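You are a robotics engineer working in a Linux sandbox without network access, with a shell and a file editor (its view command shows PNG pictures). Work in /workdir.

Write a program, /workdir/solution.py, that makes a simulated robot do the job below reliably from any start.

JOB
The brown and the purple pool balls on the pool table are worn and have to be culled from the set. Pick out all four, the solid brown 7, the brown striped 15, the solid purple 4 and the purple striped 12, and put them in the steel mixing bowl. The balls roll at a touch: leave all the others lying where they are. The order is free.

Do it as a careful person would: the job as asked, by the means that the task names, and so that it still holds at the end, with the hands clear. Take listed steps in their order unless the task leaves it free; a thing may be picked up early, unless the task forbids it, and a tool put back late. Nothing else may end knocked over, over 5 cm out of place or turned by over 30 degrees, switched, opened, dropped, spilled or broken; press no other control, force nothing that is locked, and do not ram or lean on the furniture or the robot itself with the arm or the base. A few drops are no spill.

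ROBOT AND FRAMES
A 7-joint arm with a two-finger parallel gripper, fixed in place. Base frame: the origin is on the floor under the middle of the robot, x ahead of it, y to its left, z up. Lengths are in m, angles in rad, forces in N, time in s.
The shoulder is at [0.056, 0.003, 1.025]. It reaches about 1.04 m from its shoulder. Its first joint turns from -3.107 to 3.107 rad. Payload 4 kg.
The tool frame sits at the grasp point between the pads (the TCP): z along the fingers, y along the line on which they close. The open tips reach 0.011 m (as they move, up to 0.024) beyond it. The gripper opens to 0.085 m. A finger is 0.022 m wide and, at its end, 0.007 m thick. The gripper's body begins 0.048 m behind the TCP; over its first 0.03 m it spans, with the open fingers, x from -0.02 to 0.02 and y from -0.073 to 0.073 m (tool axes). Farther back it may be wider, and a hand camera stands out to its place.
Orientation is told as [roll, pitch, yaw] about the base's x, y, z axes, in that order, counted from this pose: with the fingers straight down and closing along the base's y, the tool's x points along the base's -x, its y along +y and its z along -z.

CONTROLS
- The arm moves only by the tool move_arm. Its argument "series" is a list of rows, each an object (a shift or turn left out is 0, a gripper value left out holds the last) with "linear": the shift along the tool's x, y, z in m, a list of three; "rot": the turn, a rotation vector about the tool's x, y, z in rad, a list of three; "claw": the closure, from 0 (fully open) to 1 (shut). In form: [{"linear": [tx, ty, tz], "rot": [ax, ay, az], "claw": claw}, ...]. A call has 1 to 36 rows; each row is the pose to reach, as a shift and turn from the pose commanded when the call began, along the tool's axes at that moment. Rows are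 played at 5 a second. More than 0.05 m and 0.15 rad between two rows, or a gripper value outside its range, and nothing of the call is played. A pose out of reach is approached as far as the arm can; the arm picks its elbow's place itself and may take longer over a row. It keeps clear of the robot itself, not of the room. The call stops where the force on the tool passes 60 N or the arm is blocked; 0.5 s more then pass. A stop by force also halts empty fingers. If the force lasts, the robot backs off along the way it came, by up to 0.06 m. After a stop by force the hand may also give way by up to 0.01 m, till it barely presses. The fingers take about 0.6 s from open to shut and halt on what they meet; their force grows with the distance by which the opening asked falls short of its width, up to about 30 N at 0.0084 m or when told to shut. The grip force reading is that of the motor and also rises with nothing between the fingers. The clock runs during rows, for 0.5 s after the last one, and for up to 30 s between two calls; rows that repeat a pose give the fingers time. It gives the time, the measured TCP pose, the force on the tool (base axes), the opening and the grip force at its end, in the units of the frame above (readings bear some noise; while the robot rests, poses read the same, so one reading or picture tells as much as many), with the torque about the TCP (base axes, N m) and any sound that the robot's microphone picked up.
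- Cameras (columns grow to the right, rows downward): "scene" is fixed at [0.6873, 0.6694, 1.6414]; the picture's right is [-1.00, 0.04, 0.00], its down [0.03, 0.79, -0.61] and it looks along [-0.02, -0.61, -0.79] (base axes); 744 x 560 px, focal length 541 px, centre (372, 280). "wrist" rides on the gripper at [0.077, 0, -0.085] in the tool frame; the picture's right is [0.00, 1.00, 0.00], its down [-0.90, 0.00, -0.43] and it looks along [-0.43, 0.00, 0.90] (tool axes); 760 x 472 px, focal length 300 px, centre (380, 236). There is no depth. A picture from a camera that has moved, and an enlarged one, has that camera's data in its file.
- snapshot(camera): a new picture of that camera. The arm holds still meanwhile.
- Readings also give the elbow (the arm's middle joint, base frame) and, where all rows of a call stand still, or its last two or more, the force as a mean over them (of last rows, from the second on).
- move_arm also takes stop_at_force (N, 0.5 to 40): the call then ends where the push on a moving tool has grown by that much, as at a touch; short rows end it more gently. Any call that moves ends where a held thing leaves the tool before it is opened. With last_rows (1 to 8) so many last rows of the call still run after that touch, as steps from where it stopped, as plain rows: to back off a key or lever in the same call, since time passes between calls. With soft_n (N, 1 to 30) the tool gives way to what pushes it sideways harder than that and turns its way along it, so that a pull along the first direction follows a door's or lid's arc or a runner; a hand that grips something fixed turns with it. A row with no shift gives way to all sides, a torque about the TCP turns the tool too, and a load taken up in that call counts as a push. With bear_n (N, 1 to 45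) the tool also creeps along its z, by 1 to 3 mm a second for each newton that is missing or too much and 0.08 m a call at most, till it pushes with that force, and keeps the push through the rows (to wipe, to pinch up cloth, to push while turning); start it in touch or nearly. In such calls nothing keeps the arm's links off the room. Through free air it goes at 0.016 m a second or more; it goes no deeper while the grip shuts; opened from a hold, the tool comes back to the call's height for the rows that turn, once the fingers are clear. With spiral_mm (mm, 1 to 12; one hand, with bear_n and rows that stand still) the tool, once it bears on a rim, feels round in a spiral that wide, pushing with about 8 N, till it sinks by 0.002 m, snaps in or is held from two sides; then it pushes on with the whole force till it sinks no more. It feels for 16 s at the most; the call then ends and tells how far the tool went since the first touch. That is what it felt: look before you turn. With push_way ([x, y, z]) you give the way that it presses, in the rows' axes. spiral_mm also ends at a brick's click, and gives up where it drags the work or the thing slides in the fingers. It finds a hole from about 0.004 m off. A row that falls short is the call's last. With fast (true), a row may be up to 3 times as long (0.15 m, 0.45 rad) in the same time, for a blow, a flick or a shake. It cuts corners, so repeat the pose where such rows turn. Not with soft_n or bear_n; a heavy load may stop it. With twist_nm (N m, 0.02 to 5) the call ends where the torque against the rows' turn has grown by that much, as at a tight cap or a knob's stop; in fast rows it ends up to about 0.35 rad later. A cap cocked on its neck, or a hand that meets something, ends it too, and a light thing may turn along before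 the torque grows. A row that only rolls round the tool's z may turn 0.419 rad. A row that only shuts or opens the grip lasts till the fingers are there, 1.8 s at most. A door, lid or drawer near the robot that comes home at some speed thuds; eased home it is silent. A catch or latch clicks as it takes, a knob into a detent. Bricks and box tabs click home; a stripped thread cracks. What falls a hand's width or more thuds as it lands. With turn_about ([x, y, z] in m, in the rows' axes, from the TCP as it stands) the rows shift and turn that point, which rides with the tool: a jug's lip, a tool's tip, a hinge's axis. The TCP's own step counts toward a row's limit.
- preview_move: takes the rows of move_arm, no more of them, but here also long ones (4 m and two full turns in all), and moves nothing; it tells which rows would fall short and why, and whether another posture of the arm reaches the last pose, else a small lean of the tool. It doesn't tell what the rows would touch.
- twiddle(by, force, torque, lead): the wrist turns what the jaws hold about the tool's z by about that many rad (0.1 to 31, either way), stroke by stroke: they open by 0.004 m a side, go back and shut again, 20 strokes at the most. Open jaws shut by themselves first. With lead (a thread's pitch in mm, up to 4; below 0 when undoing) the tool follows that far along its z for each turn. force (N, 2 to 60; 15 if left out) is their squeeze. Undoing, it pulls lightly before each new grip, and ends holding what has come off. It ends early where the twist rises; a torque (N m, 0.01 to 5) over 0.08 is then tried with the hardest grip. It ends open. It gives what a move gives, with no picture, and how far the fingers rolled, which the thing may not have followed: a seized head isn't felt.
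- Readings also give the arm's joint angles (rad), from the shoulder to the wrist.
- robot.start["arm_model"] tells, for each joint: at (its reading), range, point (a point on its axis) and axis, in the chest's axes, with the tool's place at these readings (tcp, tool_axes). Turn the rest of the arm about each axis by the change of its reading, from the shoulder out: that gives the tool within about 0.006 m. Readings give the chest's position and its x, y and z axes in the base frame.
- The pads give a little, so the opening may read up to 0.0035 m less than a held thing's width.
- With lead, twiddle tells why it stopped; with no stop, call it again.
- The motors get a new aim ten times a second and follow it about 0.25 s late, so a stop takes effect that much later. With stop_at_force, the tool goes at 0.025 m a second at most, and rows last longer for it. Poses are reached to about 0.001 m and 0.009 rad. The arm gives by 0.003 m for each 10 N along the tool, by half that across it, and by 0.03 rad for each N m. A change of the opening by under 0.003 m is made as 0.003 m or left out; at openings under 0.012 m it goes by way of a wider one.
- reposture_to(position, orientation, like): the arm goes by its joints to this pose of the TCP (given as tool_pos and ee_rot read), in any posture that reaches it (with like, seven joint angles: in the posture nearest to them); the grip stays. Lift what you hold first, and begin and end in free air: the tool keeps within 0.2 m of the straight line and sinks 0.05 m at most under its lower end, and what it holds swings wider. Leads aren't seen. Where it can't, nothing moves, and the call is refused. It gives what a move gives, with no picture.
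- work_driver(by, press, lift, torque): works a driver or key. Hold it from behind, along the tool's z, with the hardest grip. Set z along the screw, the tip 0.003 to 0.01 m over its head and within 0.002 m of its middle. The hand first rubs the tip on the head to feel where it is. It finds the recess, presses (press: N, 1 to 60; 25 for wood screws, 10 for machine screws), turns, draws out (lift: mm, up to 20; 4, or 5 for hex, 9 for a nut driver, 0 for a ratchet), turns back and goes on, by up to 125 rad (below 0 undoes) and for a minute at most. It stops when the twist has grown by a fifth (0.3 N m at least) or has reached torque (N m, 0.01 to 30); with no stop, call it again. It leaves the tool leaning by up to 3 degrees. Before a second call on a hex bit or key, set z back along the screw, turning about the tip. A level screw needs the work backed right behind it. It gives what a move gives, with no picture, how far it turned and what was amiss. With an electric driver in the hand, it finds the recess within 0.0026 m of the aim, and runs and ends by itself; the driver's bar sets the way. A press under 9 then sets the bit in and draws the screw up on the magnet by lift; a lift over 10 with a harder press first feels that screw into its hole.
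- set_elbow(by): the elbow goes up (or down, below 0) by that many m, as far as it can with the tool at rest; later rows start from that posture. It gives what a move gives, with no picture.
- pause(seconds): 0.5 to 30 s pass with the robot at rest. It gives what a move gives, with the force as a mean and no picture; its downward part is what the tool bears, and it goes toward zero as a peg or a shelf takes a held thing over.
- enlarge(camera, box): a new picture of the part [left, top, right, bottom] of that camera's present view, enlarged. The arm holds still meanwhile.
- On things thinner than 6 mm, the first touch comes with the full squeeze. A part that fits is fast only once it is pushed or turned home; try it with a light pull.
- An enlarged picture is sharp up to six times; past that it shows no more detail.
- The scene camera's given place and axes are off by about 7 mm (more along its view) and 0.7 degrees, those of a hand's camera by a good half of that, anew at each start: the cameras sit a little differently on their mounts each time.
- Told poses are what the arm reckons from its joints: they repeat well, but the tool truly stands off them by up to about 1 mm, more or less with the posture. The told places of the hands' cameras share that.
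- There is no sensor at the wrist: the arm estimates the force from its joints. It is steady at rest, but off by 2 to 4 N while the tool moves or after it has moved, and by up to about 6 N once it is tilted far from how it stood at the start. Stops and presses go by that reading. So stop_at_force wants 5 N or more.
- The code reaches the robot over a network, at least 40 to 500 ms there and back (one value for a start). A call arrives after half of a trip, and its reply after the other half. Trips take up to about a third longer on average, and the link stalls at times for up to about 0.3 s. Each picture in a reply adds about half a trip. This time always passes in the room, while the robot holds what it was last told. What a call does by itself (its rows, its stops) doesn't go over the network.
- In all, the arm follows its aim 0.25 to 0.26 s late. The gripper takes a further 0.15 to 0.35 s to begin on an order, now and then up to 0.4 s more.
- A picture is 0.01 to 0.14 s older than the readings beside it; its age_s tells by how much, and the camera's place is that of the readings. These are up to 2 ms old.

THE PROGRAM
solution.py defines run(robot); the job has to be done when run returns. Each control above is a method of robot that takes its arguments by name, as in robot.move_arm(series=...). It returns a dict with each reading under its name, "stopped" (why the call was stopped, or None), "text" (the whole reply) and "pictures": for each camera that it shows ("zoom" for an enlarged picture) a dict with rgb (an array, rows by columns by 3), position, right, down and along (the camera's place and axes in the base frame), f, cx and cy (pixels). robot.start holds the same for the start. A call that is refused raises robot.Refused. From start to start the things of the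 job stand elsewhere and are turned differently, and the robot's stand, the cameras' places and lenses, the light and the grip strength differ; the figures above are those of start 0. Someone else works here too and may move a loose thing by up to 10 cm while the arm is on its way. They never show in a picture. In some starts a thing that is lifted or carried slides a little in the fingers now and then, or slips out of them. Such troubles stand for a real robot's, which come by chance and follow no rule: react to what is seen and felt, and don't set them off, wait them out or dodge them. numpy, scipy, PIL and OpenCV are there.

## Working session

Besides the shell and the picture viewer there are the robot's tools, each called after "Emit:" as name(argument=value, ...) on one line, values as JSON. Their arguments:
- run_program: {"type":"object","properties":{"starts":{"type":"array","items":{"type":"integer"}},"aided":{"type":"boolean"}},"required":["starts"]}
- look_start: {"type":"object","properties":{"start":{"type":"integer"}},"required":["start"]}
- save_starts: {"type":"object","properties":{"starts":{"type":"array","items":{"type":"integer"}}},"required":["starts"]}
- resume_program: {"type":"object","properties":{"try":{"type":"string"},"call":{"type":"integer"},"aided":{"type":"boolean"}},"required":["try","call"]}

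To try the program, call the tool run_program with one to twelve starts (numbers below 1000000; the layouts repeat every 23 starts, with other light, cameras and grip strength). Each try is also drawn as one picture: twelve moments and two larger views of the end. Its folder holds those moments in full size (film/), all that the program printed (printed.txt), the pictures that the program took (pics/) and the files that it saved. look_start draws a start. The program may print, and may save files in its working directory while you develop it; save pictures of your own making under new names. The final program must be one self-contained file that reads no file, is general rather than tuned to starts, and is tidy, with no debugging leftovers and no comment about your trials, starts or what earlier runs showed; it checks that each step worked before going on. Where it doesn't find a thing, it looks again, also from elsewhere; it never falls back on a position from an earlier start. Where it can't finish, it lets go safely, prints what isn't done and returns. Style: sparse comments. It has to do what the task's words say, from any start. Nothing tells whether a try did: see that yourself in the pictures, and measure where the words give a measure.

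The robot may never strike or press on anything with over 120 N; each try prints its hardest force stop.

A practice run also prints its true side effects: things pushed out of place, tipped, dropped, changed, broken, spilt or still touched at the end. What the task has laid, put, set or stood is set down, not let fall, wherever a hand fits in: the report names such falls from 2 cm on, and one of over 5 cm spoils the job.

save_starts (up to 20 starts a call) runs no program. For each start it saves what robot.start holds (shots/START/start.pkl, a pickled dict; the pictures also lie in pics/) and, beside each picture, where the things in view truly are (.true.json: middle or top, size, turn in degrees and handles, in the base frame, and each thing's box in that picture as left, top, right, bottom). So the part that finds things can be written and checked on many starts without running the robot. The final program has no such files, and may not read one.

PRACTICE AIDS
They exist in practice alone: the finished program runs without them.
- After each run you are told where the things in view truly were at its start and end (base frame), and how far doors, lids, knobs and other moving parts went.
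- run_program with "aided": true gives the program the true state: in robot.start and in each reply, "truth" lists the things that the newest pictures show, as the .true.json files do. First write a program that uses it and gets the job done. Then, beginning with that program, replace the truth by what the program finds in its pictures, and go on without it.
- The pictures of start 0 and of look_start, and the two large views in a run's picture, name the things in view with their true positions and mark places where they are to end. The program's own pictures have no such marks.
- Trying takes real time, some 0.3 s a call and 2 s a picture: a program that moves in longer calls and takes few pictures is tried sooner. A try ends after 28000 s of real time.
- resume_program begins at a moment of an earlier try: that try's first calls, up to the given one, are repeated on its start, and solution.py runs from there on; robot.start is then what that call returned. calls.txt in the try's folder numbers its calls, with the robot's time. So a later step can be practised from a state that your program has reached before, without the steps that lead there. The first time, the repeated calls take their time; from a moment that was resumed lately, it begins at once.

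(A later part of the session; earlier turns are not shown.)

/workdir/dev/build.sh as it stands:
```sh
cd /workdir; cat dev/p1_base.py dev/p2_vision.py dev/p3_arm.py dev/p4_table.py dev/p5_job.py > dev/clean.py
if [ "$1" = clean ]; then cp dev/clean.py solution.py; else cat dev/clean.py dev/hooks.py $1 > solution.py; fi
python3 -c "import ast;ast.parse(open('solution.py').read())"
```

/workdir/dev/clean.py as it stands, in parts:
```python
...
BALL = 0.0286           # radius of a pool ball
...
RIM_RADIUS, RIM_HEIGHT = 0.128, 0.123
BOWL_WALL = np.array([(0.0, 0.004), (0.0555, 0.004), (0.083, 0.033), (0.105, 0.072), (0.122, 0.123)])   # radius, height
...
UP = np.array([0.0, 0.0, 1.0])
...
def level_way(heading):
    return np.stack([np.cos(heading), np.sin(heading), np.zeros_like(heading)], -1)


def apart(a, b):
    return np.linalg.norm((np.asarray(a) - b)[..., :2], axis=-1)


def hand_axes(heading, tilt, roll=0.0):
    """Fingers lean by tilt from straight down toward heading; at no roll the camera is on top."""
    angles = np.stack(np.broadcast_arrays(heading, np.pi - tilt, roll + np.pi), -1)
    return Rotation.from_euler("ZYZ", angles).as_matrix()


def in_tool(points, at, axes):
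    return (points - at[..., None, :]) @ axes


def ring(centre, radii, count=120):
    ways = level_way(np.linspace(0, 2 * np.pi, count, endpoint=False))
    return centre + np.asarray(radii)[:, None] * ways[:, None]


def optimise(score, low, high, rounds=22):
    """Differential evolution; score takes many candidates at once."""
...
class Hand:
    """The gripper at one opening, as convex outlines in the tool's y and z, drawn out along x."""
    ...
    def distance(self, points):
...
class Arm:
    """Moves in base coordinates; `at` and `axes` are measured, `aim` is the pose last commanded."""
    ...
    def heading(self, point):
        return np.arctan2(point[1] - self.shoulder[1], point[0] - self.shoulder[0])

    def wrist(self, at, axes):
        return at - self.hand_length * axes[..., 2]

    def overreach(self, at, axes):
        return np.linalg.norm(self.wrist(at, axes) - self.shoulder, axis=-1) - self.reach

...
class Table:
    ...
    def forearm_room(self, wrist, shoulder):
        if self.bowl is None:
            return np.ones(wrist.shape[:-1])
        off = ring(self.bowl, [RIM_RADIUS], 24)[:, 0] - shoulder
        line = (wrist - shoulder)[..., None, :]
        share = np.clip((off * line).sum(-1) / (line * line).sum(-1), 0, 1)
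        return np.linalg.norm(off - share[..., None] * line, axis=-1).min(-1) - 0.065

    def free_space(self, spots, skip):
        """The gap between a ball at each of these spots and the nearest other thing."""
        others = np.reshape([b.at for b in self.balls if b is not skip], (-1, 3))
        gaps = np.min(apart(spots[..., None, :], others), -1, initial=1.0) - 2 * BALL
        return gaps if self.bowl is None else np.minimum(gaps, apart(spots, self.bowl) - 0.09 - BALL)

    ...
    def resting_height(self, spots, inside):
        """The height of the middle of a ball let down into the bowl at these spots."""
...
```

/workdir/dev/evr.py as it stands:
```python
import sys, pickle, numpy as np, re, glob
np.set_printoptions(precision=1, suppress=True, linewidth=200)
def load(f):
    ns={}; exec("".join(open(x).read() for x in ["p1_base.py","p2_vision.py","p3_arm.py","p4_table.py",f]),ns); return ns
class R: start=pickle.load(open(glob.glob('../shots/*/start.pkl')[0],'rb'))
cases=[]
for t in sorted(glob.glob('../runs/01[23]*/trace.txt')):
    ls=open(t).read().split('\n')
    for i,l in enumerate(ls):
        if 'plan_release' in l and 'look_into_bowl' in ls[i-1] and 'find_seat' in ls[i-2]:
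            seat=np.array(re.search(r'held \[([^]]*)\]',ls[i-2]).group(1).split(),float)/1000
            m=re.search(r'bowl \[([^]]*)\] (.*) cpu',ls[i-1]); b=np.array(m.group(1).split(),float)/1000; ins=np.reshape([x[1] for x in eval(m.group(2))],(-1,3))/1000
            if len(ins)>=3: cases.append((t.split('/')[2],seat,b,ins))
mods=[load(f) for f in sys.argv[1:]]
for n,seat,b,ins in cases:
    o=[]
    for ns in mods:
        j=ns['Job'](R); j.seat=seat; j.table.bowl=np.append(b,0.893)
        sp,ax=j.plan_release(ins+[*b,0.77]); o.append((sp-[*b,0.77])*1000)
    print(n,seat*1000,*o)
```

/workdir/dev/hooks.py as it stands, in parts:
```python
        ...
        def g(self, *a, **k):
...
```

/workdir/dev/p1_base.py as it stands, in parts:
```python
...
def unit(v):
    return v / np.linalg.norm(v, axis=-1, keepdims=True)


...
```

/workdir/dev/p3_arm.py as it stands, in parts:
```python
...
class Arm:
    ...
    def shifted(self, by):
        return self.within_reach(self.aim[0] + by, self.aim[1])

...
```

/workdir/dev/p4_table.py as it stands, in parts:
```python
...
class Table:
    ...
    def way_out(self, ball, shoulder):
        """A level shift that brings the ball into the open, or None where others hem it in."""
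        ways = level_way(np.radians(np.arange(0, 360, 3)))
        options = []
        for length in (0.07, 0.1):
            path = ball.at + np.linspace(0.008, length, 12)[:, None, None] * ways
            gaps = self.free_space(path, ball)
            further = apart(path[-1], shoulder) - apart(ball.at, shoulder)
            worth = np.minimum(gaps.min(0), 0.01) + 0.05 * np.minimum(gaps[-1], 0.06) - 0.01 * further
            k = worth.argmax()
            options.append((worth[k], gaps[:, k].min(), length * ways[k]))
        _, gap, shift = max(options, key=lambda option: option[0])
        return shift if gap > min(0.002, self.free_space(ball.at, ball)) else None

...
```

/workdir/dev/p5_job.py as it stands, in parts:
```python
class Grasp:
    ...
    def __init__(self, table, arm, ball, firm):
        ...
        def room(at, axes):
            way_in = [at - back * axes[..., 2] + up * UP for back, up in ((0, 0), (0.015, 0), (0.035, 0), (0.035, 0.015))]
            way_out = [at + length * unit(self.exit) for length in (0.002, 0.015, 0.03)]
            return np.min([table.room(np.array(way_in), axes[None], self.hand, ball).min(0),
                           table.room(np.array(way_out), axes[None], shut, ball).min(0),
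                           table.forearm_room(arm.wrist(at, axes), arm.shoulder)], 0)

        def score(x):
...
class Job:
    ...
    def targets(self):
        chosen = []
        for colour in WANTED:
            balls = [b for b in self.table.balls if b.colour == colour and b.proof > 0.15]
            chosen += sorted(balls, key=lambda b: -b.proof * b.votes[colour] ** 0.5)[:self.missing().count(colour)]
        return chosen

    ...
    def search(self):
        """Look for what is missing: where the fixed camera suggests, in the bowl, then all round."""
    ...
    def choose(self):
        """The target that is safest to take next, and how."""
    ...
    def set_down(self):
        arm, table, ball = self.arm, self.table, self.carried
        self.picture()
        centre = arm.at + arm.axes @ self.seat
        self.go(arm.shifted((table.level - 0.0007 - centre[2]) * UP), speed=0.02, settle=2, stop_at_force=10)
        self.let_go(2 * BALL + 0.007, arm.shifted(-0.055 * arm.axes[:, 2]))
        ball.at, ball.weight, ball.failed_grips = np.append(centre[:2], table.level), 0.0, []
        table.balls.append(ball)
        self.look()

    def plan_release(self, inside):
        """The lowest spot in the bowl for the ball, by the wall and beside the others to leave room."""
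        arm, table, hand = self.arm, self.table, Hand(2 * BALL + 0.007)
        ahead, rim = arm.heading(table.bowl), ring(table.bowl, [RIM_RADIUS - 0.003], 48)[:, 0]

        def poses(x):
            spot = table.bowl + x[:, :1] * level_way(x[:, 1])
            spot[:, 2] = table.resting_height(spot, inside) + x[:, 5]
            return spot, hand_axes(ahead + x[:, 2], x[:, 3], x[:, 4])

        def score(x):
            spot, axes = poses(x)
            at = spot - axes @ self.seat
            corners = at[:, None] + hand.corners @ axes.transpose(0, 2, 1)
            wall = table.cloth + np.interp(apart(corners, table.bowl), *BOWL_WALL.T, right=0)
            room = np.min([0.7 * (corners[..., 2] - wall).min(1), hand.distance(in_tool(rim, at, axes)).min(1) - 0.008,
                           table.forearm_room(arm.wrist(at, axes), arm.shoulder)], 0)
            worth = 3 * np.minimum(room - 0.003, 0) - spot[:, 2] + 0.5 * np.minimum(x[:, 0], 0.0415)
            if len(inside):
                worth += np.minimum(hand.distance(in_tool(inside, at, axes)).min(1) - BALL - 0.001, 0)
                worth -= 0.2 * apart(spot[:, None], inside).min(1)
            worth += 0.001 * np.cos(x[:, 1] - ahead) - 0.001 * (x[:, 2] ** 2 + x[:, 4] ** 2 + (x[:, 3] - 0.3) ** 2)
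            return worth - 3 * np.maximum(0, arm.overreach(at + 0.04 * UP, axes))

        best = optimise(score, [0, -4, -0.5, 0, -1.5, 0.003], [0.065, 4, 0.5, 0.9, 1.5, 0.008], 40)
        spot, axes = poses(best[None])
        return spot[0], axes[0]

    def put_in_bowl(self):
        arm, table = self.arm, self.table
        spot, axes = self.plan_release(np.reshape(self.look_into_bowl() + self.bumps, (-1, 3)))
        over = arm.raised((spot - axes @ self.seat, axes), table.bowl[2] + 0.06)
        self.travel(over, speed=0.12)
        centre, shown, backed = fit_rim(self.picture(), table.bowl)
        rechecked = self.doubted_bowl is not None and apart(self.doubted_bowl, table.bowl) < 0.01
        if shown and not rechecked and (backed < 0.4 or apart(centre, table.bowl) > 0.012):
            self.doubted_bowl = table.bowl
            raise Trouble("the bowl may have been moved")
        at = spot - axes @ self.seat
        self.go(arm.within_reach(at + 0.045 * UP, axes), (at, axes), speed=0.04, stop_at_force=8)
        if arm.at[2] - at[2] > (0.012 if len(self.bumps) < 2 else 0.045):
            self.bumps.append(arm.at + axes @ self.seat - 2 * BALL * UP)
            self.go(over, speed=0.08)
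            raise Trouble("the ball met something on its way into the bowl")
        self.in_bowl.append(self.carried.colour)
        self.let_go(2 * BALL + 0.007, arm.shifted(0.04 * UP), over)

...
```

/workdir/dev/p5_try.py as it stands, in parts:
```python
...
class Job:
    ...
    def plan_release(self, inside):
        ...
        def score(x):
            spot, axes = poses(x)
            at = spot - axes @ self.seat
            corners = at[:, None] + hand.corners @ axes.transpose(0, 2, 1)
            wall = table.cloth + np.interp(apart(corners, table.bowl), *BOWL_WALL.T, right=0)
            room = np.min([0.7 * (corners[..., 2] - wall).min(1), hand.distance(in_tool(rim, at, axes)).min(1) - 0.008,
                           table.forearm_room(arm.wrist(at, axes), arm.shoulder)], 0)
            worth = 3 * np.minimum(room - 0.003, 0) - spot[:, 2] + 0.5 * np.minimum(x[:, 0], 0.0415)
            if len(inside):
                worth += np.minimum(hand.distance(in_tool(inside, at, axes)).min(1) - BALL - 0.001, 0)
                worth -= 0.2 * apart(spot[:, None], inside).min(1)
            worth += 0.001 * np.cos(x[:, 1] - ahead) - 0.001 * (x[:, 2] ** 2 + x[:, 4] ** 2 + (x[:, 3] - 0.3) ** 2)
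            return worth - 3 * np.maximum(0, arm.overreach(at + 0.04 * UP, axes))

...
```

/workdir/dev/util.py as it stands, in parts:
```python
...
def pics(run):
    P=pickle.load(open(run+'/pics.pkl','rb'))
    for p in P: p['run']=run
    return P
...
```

```bash
cd /workdir/dev; cat > /tmp/t.py <<'E'
import sys; sys.argv=['x','p5_job.py']
src=open('evr.py').read().split("for n,seat,b,ins in cases:")[0]; exec(src)
ns=mods[0]; real=ns['optimise']; lw=ns['level_way']
for dist in (0.6,0.72,0.8,0.85,0.9):
  for seat in ([0.001,0,0.002],[-0.002,0,0.008],[-0.008,0,0.012]):
    row=[]
    for a in np.radians([0,45,90,135,180]):
        b=np.array([0.056+dist,0.003])
        def spy(score,low,high,rounds):
            h=list(high); l=list(low); l[1]=a-0.15;h[1]=a+0.15
            x=real(score,l,h,rounds); row.append('%5.1f'%(-score(x[None])[0]*1000-796.5)); return x
        ns['optimise']=spy
        j=ns['Job'](R); j.seat=np.array(seat); j.table.bowl=np.append(b,0.893)
        ins=0.041*lw(a+np.radians([90,180,270]))+[*b,0.803]
        sp,_=j.plan_release(ins); row.append('(%4.1f)'%(sp[2]*1000-803))
    print(dist,np.array(seat)*1000,*row)
E
python3 /tmp/t.py
```

```text
0.6 [1. 0. 2.]  -0.2 ( 3.3)  -0.2 ( 2.8)   1.7 ( 2.8)   1.2 ( 2.8)   1.2 ( 2.7)
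0.6 [-2.  0.  8.]  -1.0 ( 2.6)  -0.4 ( 2.6)   1.5 ( 2.6)   1.0 ( 2.6)   1.0 ( 2.6)
0.6 [-8.  0. 12.]  -1.0 ( 2.6)  -0.6 ( 2.6)   1.6 ( 2.6)   5.8 ( 6.1)   6.4 ( 2.7)
0.72 [1. 0. 2.]  -0.1 ( 3.5)   0.0 ( 3.0)   1.8 ( 3.0)   1.8 ( 3.3)   1.1 ( 2.7)
0.72 [-2.  0.  8.]  -1.0 ( 2.6)  -0.5 ( 2.6)   1.3 ( 2.6)   1.3 ( 2.6)   1.0 ( 2.6)
0.72 [-8.  0. 12.]  -1.0 ( 2.6)  -0.6 ( 2.6)   1.5 ( 2.6)   5.8 ( 5.7)   6.4 ( 2.7)
0.8 [1. 0. 2.]   2.1 ( 5.6)   3.1 ( 6.2)   4.0 ( 5.3)   1.6 ( 3.2)   1.0 ( 2.6)
0.8 [-2.  0.  8.]  -1.0 ( 2.6)  -0.5 ( 2.6)   1.7 ( 2.6)   1.5 ( 2.6)   1.1 ( 2.6)
0.8 [-8.  0. 12.]  -1.0 ( 2.6)  -0.5 ( 2.6)   1.7 ( 2.6)   6.0 ( 3.0)   6.8 ( 7.3)
0.85 [1. 0. 2.]   4.4 ( 7.8)   5.8 ( 8.8)  11.5 (12.8)  12.2 ( 5.0)  32.3 (32.7)
0.85 [-2.  0.  8.]   0.8 ( 4.1)   0.6 ( 3.6)   5.5 ( 5.3)   8.2 ( 3.4)  24.6 (24.0)
0.85 [-8.  0. 12.]  -0.9 ( 2.6)  -0.5 ( 2.6)   3.0 ( 2.6)   6.0 ( 6.6)  18.9 (21.0)
0.9 [1. 0. 2.]   9.6 ( 7.4)  11.1 (14.0)  19.7 (21.4)  34.1 ( 2.6)  35.2 ( 3.5)
0.9 [-2.  0.  8.]   5.8 ( 9.0)   5.2 ( 7.9)  16.0 ( 7.5)  34.8 ( 3.0)  35.3 ( 3.2)
0.9 [-8.  0. 12.]   0.6 ( 3.9)  -0.4 ( 2.6)  12.5 ( 6.5)  33.0 (33.1)  35.4 (10.7)
```

```bash
cd /workdir/dev; sed 's/worth += 0.001 \* np.cos(x\[:, 1\] - ahead) - 0.001/worth += -0.004 * np.cos(x[:, 1] - ahead) - 0.001/' p5_job.py > p5_try.py;  sed 's/worth += 0.001 \* np.cos(x\[:, 1\] - ahead) - 0.001/worth += -0.01 * np.cos(x[:, 1] - ahead) - 0.001/' p5_job.py > p5_try2.py; cat > /tmp/t.py <<'E'
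import sys; sys.argv=['x','p5_job.py','p5_try.py','p5_try2.py']
src=open('evr.py').read().split("for n,seat,b,ins in cases:")[0]; exec(src)
for dist in (0.6,0.75,0.84,0.9):
  for seat in ([0.001,0,0.002],[-0.002,0,0.008]):
   for ns in mods:
    row=[]; ins=np.zeros((0,3)); b=np.array([0.056+dist,0.003])
    for k in range(4):
        j=ns['Job'](R); j.seat=np.array(seat); j.table.bowl=np.append(b,0.893)
        sp,ax=j.plan_release(ins); d=sp[:2]-b; r=np.linalg.norm(d)
        row.append('r%2.0f a%4.0f h%4.1f t%2.0f |'%(r*1000,np.degrees(np.arctan2(d[1],d[0])),sp[2]*1000-803,np.degrees(np.arccos(-ax[2,2]))))
        ins=np.vstack([ins,[*(b+d*min(1,0.0415/r)),0.803]])
    print(dist,np.array(seat)*1000,*row)
   print()
E
python3 /tmp/t.py
```

```text
0.6 [1. 0. 2.] r43 a   0 h 2.6 t17 | r41 a -91 h 2.6 t16 | r41 a 179 h 2.9 t10 | r42 a  90 h 3.1 t 1 |
0.6 [1. 0. 2.] r41 a 179 h 2.6 t 6 | r41 a -64 h 2.7 t14 | r42 a  26 h 2.6 t18 | r51 a 102 h11.7 t 4 |
0.6 [1. 0. 2.] r42 a-179 h 2.6 t 9 | r37 a  84 h 5.3 t12 | r36 a -82 h 4.2 t13 | r50 a   3 h11.2 t17 |

0.6 [-2.  0.  8.] r43 a   0 h 2.6 t17 | r43 a  88 h 2.6 t 4 | r43 a 176 h 2.6 t 6 | r43 a -87 h 2.6 t13 |
0.6 [-2.  0.  8.] r43 a 180 h 2.6 t11 | r43 a -93 h 2.7 t 7 | r43 a  -6 h 2.6 t25 | r43 a  92 h 2.6 t 2 |
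0.6 [-2.  0.  8.] r42 a-180 h 2.6 t11 | r41 a -87 h 3.4 t11 | r41 a  85 h 3.8 t 9 | r45 a  -1 h 4.3 t16 |

0.75 [1. 0. 2.] r43 a   0 h 2.6 t17 | r41 a -90 h 2.7 t14 | r41 a 179 h 3.1 t 8 | r43 a  88 h 3.7 t 7 |
0.75 [1. 0. 2.] r41 a 176 h 2.6 t 9 | r34 a  71 h 2.8 t13 | r42 a -28 h 2.6 t19 | r50 a-106 h10.5 t 4 |
0.75 [1. 0. 2.] r41 a 178 h 2.6 t 8 | r35 a  79 h 2.8 t14 | r37 a -86 h 6.0 t15 | r65 a-134 h35.5 t 6 |

0.75 [-2.  0.  8.] r42 a   0 h 2.6 t17 | r42 a  89 h 2.6 t17 | r42 a -89 h 2.6 t16 | r43 a 176 h 2.6 t 8 |
0.75 [-2.  0.  8.] r43 a-179 h 2.6 t 9 | r38 a  82 h 2.9 t29 | r43 a -11 h 2.6 t21 | r46 a -97 h 5.9 t12 |
0.75 [-2.  0.  8.] r42 a-180 h 2.6 t11 | r38 a -86 h 3.0 t11 | r43 a  93 h 2.7 t 7 | r43 a   7 h 2.7 t17 |

0.84 [1. 0. 2.] r41 a -15 h 2.6 t41 | r41 a  75 h 6.4 t25 | r36 a-118 h 2.7 t20 | r44 a 148 h31.2 t16 |
0.84 [1. 0. 2.] r42 a  39 h 2.6 t36 | r35 a-131 h 3.1 t21 | r48 a -42 h10.6 t33 | r41 a 130 h 3.5 t19 |
0.84 [1. 0. 2.] r40 a-131 h 3.9 t19 | r40 a 130 h 4.6 t20 | r41 a -38 h 2.6 t33 | r48 a  42 h10.7 t33 |

0.84 [-2.  0.  8.] r42 a  -0 h 2.6 t30 | r42 a -89 h 2.6 t29 | r43 a  88 h 2.6 t25 | r61 a 149 h25.0 t14 |
0.84 [-2.  0.  8.] r33 a 162 h 2.8 t17 | r41 a  60 h 2.6 t41 | r42 a -96 h 2.6 t22 | r50 a -18 h 9.7 t32 |
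0.84 [-2.  0.  8.] r41 a-131 h 2.6 t21 | r41 a 137 h 2.7 t18 | r43 a  50 h 2.6 t31 | r44 a -45 h 3.8 t31 |

0.9 [1. 0. 2.] r42 a   0 h 2.6 t43 | r47 a  78 h19.8 t42 | r58 a -66 h18.3 t42 | r65 a  39 h43.4 t52 |
0.9 [1. 0. 2.] r42 a -21 h 2.6 t44 | r42 a  67 h10.9 t38 | r42 a 156 h 2.6 t30 | r41 a -90 h37.5 t40 |
0.9 [1. 0. 2.] r42 a  23 h 2.6 t44 | r18 a-135 h 3.2 t32 | r55 a 177 h41.3 t24 | r59 a-140 h48.5 t26 |

0.9 [-2.  0.  8.] r42 a   0 h 2.6 t42 | r50 a  76 h16.9 t42 | r50 a -75 h17.3 t42 | r43 a 163 h 2.6 t27 |
0.9 [-2.  0.  8.] r43 a  44 h 2.6 t43 | r45 a -40 h 6.4 t43 | r42 a 134 h 2.7 t29 | r55 a-164 h35.7 t25 |
0.9 [-2.  0.  8.] r37 a  80 h 2.7 t38 | r42 a -16 h 2.6 t42 | r42 a 175 h 2.6 t28 | r55 a-133 h41.5 t29 |
```

```bash
cd /workdir/dev; cat > /tmp/t.py <<'E'
import sys; sys.argv=['x','p5_job.py','p5_try2.py']
src=open('evr.py').read().split("for n,seat,b,ins in cases:")[0]; exec(src)
from multiprocessing import Pool
def one(a):
    dist,seed=a; out=[]
    for ns in mods:
        rng=np.random.default_rng(seed); ins=np.zeros((0,3)); hd=rng.uniform(-.5,.5); b=np.array([0.056,0.003])+dist*np.array([np.cos(hd),np.sin(hd)]); hs=[]
        for k in range(4):
            s=rng.choice([0,0,0,0.4,0.6,1]); seat=np.array([0.001,0,0.002])+s*np.array([-0.008,0,0.010])
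            j=ns['Job'](R); j.seat=seat; j.table.bowl=np.append(b,0.893)
            sp,ax=j.plan_release(ins); d=sp[:2]-b; r=np.linalg.norm(d); hs.append(sp[2]*1000-803)
            ins=np.vstack([ins,[*(b+d*min(1,0.0415/r)),0.803]])
        out.append(max(hs))
    return out
with Pool(8) as p:
  for dist in (0.78,0.8,0.82,0.835,0.85,0.87):
    r=np.array(p.map(one,[(dist,s) for s in range(8)])); print(dist,r[:,0],r[:,1])
E
nproc; OMP_NUM_THREADS=1 python3 /tmp/t.py
```

```text
2
0.78 [ 4.3  3.5 14.8 12.  12.1  3.   3.1  2.7] [30.6  6.7 39.3 14.4  9.1 11.3  7.3  4.3]
0.8 [ 2.9  2.6 11.5  6.   6.   2.7  2.9  2.7] [28.9  8.3 12.6 11.6  8.2 27.6 30.8  7.9]
0.82 [ 3.7 28.3  4.7 17.   5.9  6.4  5.2  2.8] [24.9 10.6 13.2 18.8  8.  20.4 13.   9.4]
0.835 [29.9 27.  22.7  4.7 20.1 25.3 29.7  2.8] [27.6 12.7 23.7 33.2  3.9 12.   7.7  6.3]
0.85 [26.1 38.5 25.4 25.8 22.3 25.8 23.9 23.3] [30.6 32.5 24.3 26.7 27.  27.7 30.3 28.3]
0.87 [37.9 39.1 28.6 29.8 24.  38.8 38.7 32.9] [33.9 35.6 43.7 34.4 23.7 29.5 35.2 27.5]
```

```bash
cd /workdir/dev; python3 - <<'E'
s=open('p5_job.py').read()
a=s.index("    def plan_release"); b=s.index("    def put_in_bowl")
new='''    def plan_release(self, inside):
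        """A low spot in the bowl for the ball. Four just fit round its floor; the near places are the harder."""
        arm, table, hand = self.arm, self.table, Hand(2 * BALL + 0.007)
        ahead, rim = arm.heading(table.bowl), ring(table.bowl, [RIM_RADIUS - 0.003], 48)[:, 0]
        places = table.bowl + 0.042 * level_way(ahead + np.radians([135, -135, 45, -45]))
        place = max(places, key=lambda p: apart(inside, p).min(initial=0.045))

        def poses(x):
            spot = place + x[:, :3] * [1, 1, 0]
            spot[:, 2] = table.resting_height(spot, inside) + x[:, 2]
            return spot, hand_axes(ahead + x[:, 3], x[:, 4], x[:, 5])

        def score(x):
            spot, axes = poses(x)
            at = spot - axes @ self.seat
            corners = at[:, None] + hand.corners @ axes.transpose(0, 2, 1)
            wall = table.cloth + np.interp(apart(corners, table.bowl), *BOWL_WALL.T, right=0)
            room = np.min([0.7 * (corners[..., 2] - wall).min(1), hand.distance(in_tool(rim, at, axes)).min(1) - 0.008,
                           table.forearm_room(arm.wrist(at, axes), arm.shoulder)], 0)
            worth = 3 * np.minimum(room - 0.003, 0) - spot[:, 2] - 0.5 * apart(spot, place)
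            if len(inside):
                worth += np.minimum(hand.distance(in_tool(inside, at, axes)).min(1) - BALL - 0.001, 0)
            worth -= 0.001 * (x[:, 3] ** 2 + (x[:, 4] - 0.3) ** 2 + x[:, 5] ** 2)
            return worth - 3 * np.maximum(0, arm.overreach(at + 0.04 * UP, axes))

        best = optimise(score, [-0.03, -0.03, 0.003, -0.5, 0, -1.5], [0.03, 0.03, 0.008, 0.5, 0.9, 1.5], 50)
        spot, axes = poses(best[None])
        return spot[0], axes[0]

'''
open('p5_try2.py','w').write(s[:a]+new+s[b:])
E
sed -i 's/for dist in (0.78,0.8,0.82,0.835,0.85,0.87)/for dist in (0.55,0.68,0.78,0.82,0.835,0.85,0.87)/; s/Pool(8)/Pool(2)/' /tmp/t.py; OMP_NUM_THREADS=1 python3 /tmp/t.py
```

```text
0.55 [2.8 2.9 2.7 4.  3.1 3.5 2.9 2.6] [3.8 3.1 2.9 3.  2.6 3.2 2.8 2.6]
0.68 [3.3 2.6 2.8 3.5 2.7 3.5 2.8 3.2] [4.8 3.8 3.4 3.8 2.6 2.8 4.3 2.6]
0.78 [ 4.3  3.5 14.8 12.  12.1  3.   3.1  2.7] [6.7 6.6 3.1 4.4 2.6 3.8 5.2 2.6]
0.82 [ 3.7 28.3  4.7 17.   5.9  6.4  5.2  2.8] [9.1 8.7 7.1 4.2 2.7 5.4 9.4 5.1]
0.835 [29.9 27.  22.7  4.7 20.1 25.3 29.7  2.8] [ 9.9 12.6  6.3  7.9 14.3  6.8  9.5  7.9]
0.85 [26.1 38.5 25.4 25.8 22.3 25.8 23.9 23.3] [11.8 12.7 13.6 11.8  7.1 16.5 11.2  9.4]
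0.87 [37.9 39.1 28.6 29.8 24.  38.8 38.7 32.9] [22.7 21.4 19.1 24.7 26.9 19.1 28.6 23.4]
```

```bash
cd /workdir/dev; python3 - <<'E'
s=open('p5_try2.py').read()
s=s.replace("np.radians([135, -135, 45, -45]))","np.radians([135, -135, 45, -45, *range(135, 495, 5)]))").replace("min(initial=0.045)","min(initial=0.052)")
open('p5_try2.py','w').write(s)
E
python3 evr.py p5_job.py p5_try2.py
```

```text
012_start1 [2.1 0.  1.8] [ 29.1 -31.9  37.5] [ 28.4 -31.8  37.2]
012_start16 [ 0.1 -0.   4.8] [ 41.4 -31.2  44.8] [ 41.4 -31.2  44.7]
012_start17 [0.4 0.  1.8] [-42.5 -28.6  44.1] [-42.5 -28.6  44.1]
012_start18 [1.6 0.  1.9] [ 37.3 -27.5  40.9] [ 37.1 -27.5  40.7]
012_start18 [1.6 0.  1.9] [ 37.3 -27.5  40.9] [ 37.1 -27.5  40.7]
012_start18 [1.5 0.  2. ] [ 37.8 -27.5  41. ] [ 37.2 -27.7  40.9]
012_start18 [1.4 0.  2. ] [ 37.2 -27.5  40.4] [ 37.1 -27.5  40.4]
012_start19 [ 1.3 -0.   1.8] [ 26.7 -35.5  38.5] [ 26.7 -35.6  38.5]
012_start20 [0.1 0.  2.9] [ 31.5 -34.1  39.6] [ 30.6 -34.1  38.5]
012_start22 [0.8 0.  2.1] [ 36.8 -41.8  48.7] [ 36.8 -41.8  48.7]
012_start32 [ 0.8 -0.   2.2] [ 32.3 -26.4  39.7] [ 30.7 -28.9  35.7]
012_start36 [ 0.8 -0.   2.1] [51.9 -0.2 44.8] [51.2 -0.9 45. ]
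012_start38 [0.2 0.  2. ] [27.  32.8 35.7] [29.7 33.1 37.5]
012_start5 [-2.6 -0.   8.7] [-58.5  -4.7  55.6] [-44.2 -12.3  54.9]
013_start101 [ 0.6 -0.   3.1] [ 26.1 -39.9  40.3] [ 22.3 -39.2  41.5]
013_start102 [0.3 0.  1.9] [-33.3 -24.9  35.6] [-35.6 -23.1  35.6]
013_start103 [-3.2  0.   7.1] [-37.9  -9.4  36.3] [-37.3  -9.4  35.6]
013_start104 [ 1.  -0.   2.5] [ 28.3 -32.1  35.7] [ 21.7 -34.6  35.7]
013_start105 [1.3 0.  2.6] [-19.7 -36.6  35.6] [-19.5 -36.5  35.8]
013_start106 [-0.8  0.   2.5] [-36.  -21.   35.6] [-40.4 -15.3  35.6]
013_start107 [1.3 0.  2.2] [-32.6  25.6  35.7] [-31.1  27.5  35.6]
013_start108 [-11.4   0.   11.9] [-35.2 -39.6  45.9] [-36.7 -25.   36.8]
013_start109 [-6.7 -0.  12. ] [-41.4 -26.4  41.8] [-40.5 -19.9  37.6]
013_start110 [ 0.9 -0.   2.9] [ 32.4 -42.8  46.7] [ 32.4 -42.6  46.5]
013_start110 [ 0.6 -0.   3.1] [ 32.5 -42.6  46.9] [ 32.4 -42.8  47.4]
013_start21 [ 0.6 -0.   2.5] [-36.6  -6.   35.9] [-37.9  -4.6  35.6]
013_start44 [-2.2 -0.   8.4] [-60.8  -3.1  56.5] [-39.  -15.8  57.8]
```

```bash
cd /workdir/dev; cp p5_try2.py p5_job.py; rm p5_try.py p5_try2.py; ls; ls ../shots ../shots/0; python3 - <<'E'
import json,glob
print(open(glob.glob('../shots/0/pics/*scene*.true.json')[0]).read()[:1500])
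E
```

```text
build.sh
clean.py
ev.pkl
ev.py
evb.py
evb2.py
evi.py
evr.py
evs.py
explore1.py
explore2.py
geo.py
handgrid.py
hooks.py
o.png
o14.png
o17.png
p1_base.py
p2_vision.py
p3_arm.py
p4_table.py
p5_job.py
p5_old.py
probe.py
show.py
t1.py
t2.py
t3.py
t_col.py
t_finger.py
t_scene.py
t_wrist.py
util.py
../shots:
0
1
10
11
12
13
14
15
16
17
18
19
2
20
21
22
23
24
25
26
27
28
29
3
30
31
32
33
34
35
36
37
38
39
4
40
41
42
5
6
7
8
9

../shots/0:
pics
start.pkl
{"time_s": 0.0, "things": [{"name": "pool ball", "centre": [0.742, -0.095, 0.799], "size": [0.057, 0.057, 0.057], "yaw": -107.0, "tilt": 0, "foot_top_z": [0.77, 0.827], "box": [332, 230, 359, 258]}, {"name": "mixing bowl", "top": [0.711, 0.388, 0.774], "size": [0.089, 0.089], "yaw": -98.0}, {"name": "pool ball", "centre": [0.803, -0.244, 0.799], "size": [0.057, 0.057, 0.057], "yaw": -91.0, "tilt": 0, "foot_top_z": [0.77, 0.827], "box": [307, 183, 332, 208]}, {"name": "pool ball", "centre": [0.958, -0.059, 0.799], "size": [0.057, 0.057, 0.057], "yaw": 67.0, "tilt": 0, "foot_top_z": [0.77, 0.827], "box": [225, 244, 254, 272]}, {"name": "pool ball", "centre": [0.989, -0.006, 0.799], "size": [0.057, 0.057, 0.057], "yaw": -50.0, "tilt": 0, "foot_top_z": [0.77, 0.827], "box": [206, 264, 235, 293]}]}
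```

```bash
cd /workdir/dev; cp p4_table.py /tmp/p4_old.py; cp p5_job.py /tmp/p5_old.py; python3 - <<'E'
s=open('p4_table.py').read()
old="""            further = apart(path[-1], shoulder) - apart(ball.at, shoulder)
            worth = np.minimum(gaps.min(0), 0.01) + 0.05 * np.minimum(gaps[-1], 0.06) - 0.01 * further
"""
new="""            worth = np.minimum(gaps.min(0), 0.01) + 0.05 * np.minimum(gaps[-1], 0.06)
            worth += 0.03 * np.minimum(apart(path[-1], self.bowl), 0.32) - 0.01 * apart(path[-1], shoulder)
"""
assert old in s; open('p4_table.py','w').write(s.replace(old,new))
s=open('p5_job.py').read()
old="""            way_in = [at - back * axes[..., 2] + up * UP for back, up in ((0, 0), (0.015, 0), (0.035, 0), (0.035, 0.015))]
            way_out = [at + length * unit(self.exit) for length in (0.002, 0.015, 0.03)]
"""
new="""            retreat = [up * UP - back * axes[..., 2] for back, up in ((0, 0), (0.015, 0), (0.035, 0), (0.035, 0.015))]
            way_in = [at + shift for shift in retreat]
            way_out = [at + length * unit(self.exit) for length in (0.002, 0.015, 0.03)]
            way_out += [at + self.exit + shift for shift in (retreat[0], retreat[2], retreat[2] + 0.04 * UP)]
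"""
assert old in s; s=s.replace(old,new)
old="arm.shifted(-0.055 * arm.axes[:, 2]))"
assert old in s; s=s.replace(old,"arm.shifted((self.seat[2] - 0.052) * arm.axes[:, 2]))")
open('p5_job.py','w').write(s)
E
cat > evg.py <<'E'
import sys, pickle, numpy as np, re, glob, time
np.set_printoptions(precision=1, suppress=True, linewidth=200)
def load(*f):
    ns={}; exec("".join(open(x).read() for x in ["p1_base.py","p2_vision.py","p3_arm.py",*f]),ns); return ns
class R: start=pickle.load(open(glob.glob('../shots/*/start.pkl')[0],'rb'))
lay={}
for t in sorted(glob.glob('../runs/*/pics.pkl')):
    n=int(re.search(r'start(\d+)',t).group(1))%23
    P=[p for p in pickle.load(open(t,'rb')) if p['by']=='look']
    if P and P[0]['bowl'] is not None: lay[n]=P[0]
def table(ns,p):
    j=ns['Job'](R); T=j.table; T.level=p['level']; T.bowl=p['bowl'].copy()
    for at,c in p['known']:
        b=ns['Ball'](at); b.votes={c:1.0}; b.proof=3 if 0.5<np.linalg.norm(at[:2])<1.2 else 0.1; T.balls.append(b)
    return j
def sim(ns,j):
    out=[]; T=j.table
    for _ in range(8):
        if not j.targets(): break
        t0=time.process_time()
        try: b,g=j.choose()
        except Exception as e: out.append(str(e)); break
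        if g.firm: T.balls.remove(b); j.in_bowl.append(b.colour); out.append('F%4.1f'%(g.room*1000))
        else:
            b.at=b.at+g.exit*[1,1,0]; out.append('P%4.1f b%4.1f bowl%3.0f t%.0f'%(g.room*1000,(0.0197-g.seat[2])*1000,ns['apart'](b.at,T.bowl)*1000,time.process_time()-t0))
    return ' | '.join(out)
if __name__=='__main__':
    from multiprocessing import Pool
    mods=[load('/tmp/p4_old.py','/tmp/p5_old.py'),load('p4_table.py','p5_job.py')]
    def one(n): return '\n'.join('%2d %s'%(n,sim(ns,table(ns,lay[n]))) for ns in mods)
    with Pool(2) as p:
        for r in p.imap(one,sorted(lay)): print(r+'\n',flush=True)
E
OMP_NUM_THREADS=1 python3 evg.py
```

```text
 1 F10.2 | F10.2 | P10.2 b 7.1 bowl425 t2 | F 9.9 | P 7.0 b 4.0 bowl431 t3 | F10.1
 1 F10.2 | F10.2 | F 6.2 | P 7.0 b 4.0 bowl431 t6 | F10.1

 2 F10.1 | F 9.2 | P10.2 b 7.2 bowl393 t3 | F 9.5 | P 6.6 b 3.6 bowl401 t3 | F 9.2
 2 F10.1 | F 9.2 | P10.2 b 7.2 bowl393 t7 | F 9.5 | P 6.6 b 3.6 bowl401 t7 | F 9.2

 3 F10.1 | F10.0 | P10.2 b 7.1 bowl283 t6 | F 9.8 | P 7.1 b 4.0 bowl293 t6 | F 9.5
 3 F10.1 | F10.0 | P10.2 b 7.1 bowl283 t12 | F 9.8 | P 7.1 b 4.0 bowl315 t11 | F 9.2

 4 F10.2 | F10.0 | P10.1 b 7.1 bowl385 t4 | F10.1 | P 7.1 b 4.0 bowl397 t5 | F10.0
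 4 F10.2 | F10.0 | P10.1 b 7.1 bowl385 t8 | F10.1 | P 7.1 b 4.0 bowl397 t8 | F10.0

 5 F10.2 | F10.1 | P10.1 b 7.1 bowl391 t4 | F 9.7 | P 6.8 b 3.7 bowl388 t5 | F 9.2
 5 F10.2 | F10.1 | P10.1 b 7.1 bowl391 t7 | F 9.7 | P 6.8 b 3.7 bowl388 t9 | F 9.2

 6 F10.2 | F10.2 | P10.1 b 7.1 bowl365 t5 | F 9.9 | P 7.0 b 4.0 bowl375 t6 | F10.2
 6 F10.2 | F10.2 | P10.1 b 7.1 bowl365 t10 | F 9.9 | P 7.0 b 4.0 bowl375 t10 | F10.2

 7 F10.2 | F10.1 | P10.0 b 6.9 bowl409 t3 | F10.0 | P 7.0 b 4.0 bowl411 t4 | F10.0
 7 F10.2 | F10.1 | P10.0 b 6.9 bowl409 t8 | F10.0 | P 6.9 b 3.9 bowl411 t8 | F10.0

 9 F10.2 | F 9.6 | P 9.0 b 5.9 bowl402 t3 | F 9.1 | P 5.3 b 2.2 bowl403 t4 | F 9.0
 9 F10.2 | F 9.6 | P 9.0 b 5.9 bowl402 t8 | F 9.1 | P 5.3 b 2.2 bowl403 t10 | F 9.0

10 F10.2 | F 9.8 | P 9.7 b 6.7 bowl351 t6 | F10.1 | P 7.1 b 4.0 bowl348 t8 | F10.2
10 F10.2 | F 9.8 | P 9.7 b 6.7 bowl351 t12 | F10.1 | P 7.1 b 4.0 bowl348 t12 | F10.2

11 F10.2 | F 9.1 | P 9.8 b 6.8 bowl348 t6 | F 9.6 | P 6.8 b 3.8 bowl332 t8 | F 9.2
11 F10.2 | F 9.1 | P 9.8 b 6.8 bowl348 t12 | F 9.6 | P 6.8 b 3.8 bowl332 t15 | F 9.2

12 F10.2 | F10.0 | F 6.1 | P 7.1 b 4.0 bowl375 t6 | F10.1
12 F10.2 | F10.0 | F 6.1 | P 7.1 b 4.0 bowl375 t10 | F10.1

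13 F10.2 | F 9.1 | P 8.1 b 5.1 bowl382 t5 | F 9.2 | P 5.4 b 2.3 bowl379 t5 | F 9.0
13 F10.2 | F 9.1 | P 8.1 b 5.1 bowl382 t7 | F 9.2 | P 5.4 b 2.3 bowl379 t8 | F 9.0

14 F10.2 | F10.1 | P 8.9 b 5.9 bowl351 t4 | F 9.0 | P 5.3 b 2.2 bowl350 t4 | F 9.1
14 F10.2 | F10.1 | P 9.0 b 5.9 bowl351 t8 | F 9.0 | P 5.3 b 2.2 bowl350 t9 | F 9.1

15 F10.2 | F 9.7 | P 8.8 b 5.8 bowl445 t1 | F 9.0 | P 4.8 b 2.0 bowl438 t2 | F 9.2
15 F10.2 | F 9.7 | P 8.8 b 5.8 bowl445 t5 | F 9.0 | P 4.8 b 2.0 bowl438 t6 | F 9.2

16 F10.2 | F 9.8 | P 9.8 b 6.8 bowl335 t5 | F 9.7 | P 6.7 b 3.6 bowl340 t4 | F 9.2
16 F10.2 | F 9.8 | P 9.8 b 6.8 bowl335 t8 | F 9.7 | P 6.7 b 3.7 bowl340 t9 | F 9.2

17 F10.2 | F 9.9 | F10.1 | P 7.0 b 4.0 bowl321 t6 | F 9.9
17 F10.2 | F 9.9 | F10.1 | P 7.0 b 4.0 bowl321 t12 | F 9.9

18 F10.2 | F 9.5 | P10.0 b 7.0 bowl239 t9 | F10.2 | P 7.1 b 4.1 bowl228 t10 | F 9.0
18 F10.2 | F 9.5 | P10.0 b 7.0 bowl239 t17 | F10.0 | P 6.6 b 3.6 bowl228 t20 | F 9.1

19 F10.2 | F 9.6 | P10.0 b 7.0 bowl433 t1 | F 9.7 | P 6.6 b 3.6 bowl437 t2 | F 9.4
19 F10.2 | F 9.6 | P10.0 b 7.0 bowl433 t6 | F 9.7 | P 6.6 b 3.6 bowl437 t7 | F 9.4

20 F10.2 | F10.0 | P10.0 b 7.0 bowl394 t3 | F 9.8 | P 6.5 b 3.5 bowl399 t4 | F 9.3
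20 F10.2 | F10.0 | P10.0 b 7.0 bowl394 t6 | F 9.8 | P 6.5 b 3.5 bowl399 t8 | F 9.3

21 F10.2 | F10.2 | P 9.6 b 6.5 bowl355 t5 | F 9.9 | P 7.1 b 4.1 bowl346 t6 | F 9.9
21 F10.2 | F10.2 | P 9.6 b 6.5 bowl355 t9 | F 9.9 | P 7.1 b 4.1 bowl346 t14 | F 9.9

22 F10.2 | F 9.8 | P 9.4 b 6.2 bowl389 t4 | F 9.6 | P 6.0 b 3.0 bowl395 t4 | F 9.3
22 F10.2 | F 9.8 | P 9.1 b 6.2 bowl389 t9 | F 9.6 | P 6.0 b 3.0 bowl395 t9 | F 9.3
```

```bash
cd /workdir; cat > dev/fault.py <<'E'


# ---- injected faults (development only) ----
import os, re
_run2 = run
def run(robot):
    m = re.search(r"start(\d+)", os.getcwd())
    n = int(m.group(1)) if m else int(abs(robot.start["tool_pos"][0]) * 1e4)
    kind = n % 6; rng = np.random.default_rng(n); state = {"n": 0, "at": int(rng.integers(1, 4))}
    way = level_way(rng.uniform(0, 6.28)) * rng.uniform(0.04, 0.1)
    print("FAULT", kind, state, way, os.getcwd())
    def due():
        state["n"] += 1
        return state["n"] == state["at"]
    if kind == 0:
        state["at"] = min(state["at"], 2)
        f = Job.choose
        def g(j):
            if due():
                b = min(j.targets(), key=lambda b: (j.table.free_space(b.at, b) < 0.04, apart(b.at, j.arm.shoulder))); b.at = b.at + way
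            return f(j)
        Job.choose = g
    if kind == 1:
        f = Job.put_in_bowl
        def g(j):
            if due(): j.table.bowl = j.table.bowl + way
            return f(j)
        Job.put_in_bowl = g
    if kind == 2:
        f = Job.plan_release
        def g(j, inside):
            if due(): j.table.bowl = j.table.bowl + way; inside = inside + way
            return f(j, inside)
        Job.plan_release = g
    if kind in (3, 4, 5):
        f = Arm.move
        def g(a, *poses, **k):
            import sys
            callers = [sys._getframe(i).f_code.co_name for i in range(1, 7)]
            held = a.opening < 0.06 and a.opening > 0.05 and "go" in callers
            hit = held and {3: "fetch" in callers and "set_down" not in callers, 4: "look_into_bowl" in callers, 5: "put_in_bowl" in callers and "look_into_bowl" not in callers and "travel" in callers}[kind]
            if hit and due():
                steps = a.steps(poses, 0.01); mid = steps[int(len(steps) * (0.4 if kind != 4 else rng.uniform(0.1, 0.7)))]
                f(a, mid, settle=0); f(a, mid, opening=0.064, settle=2); f(a, mid, opening=2 * BALL - 0.014, settle=3)
                print("let fall at", mid[0]); return "the held thing left the tool"
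            return f(a, *poses, **k)
        Arm.move = g
    _run2(robot)
E
bash dev/build.sh dev/fault.py
```

```text
(no output)
```

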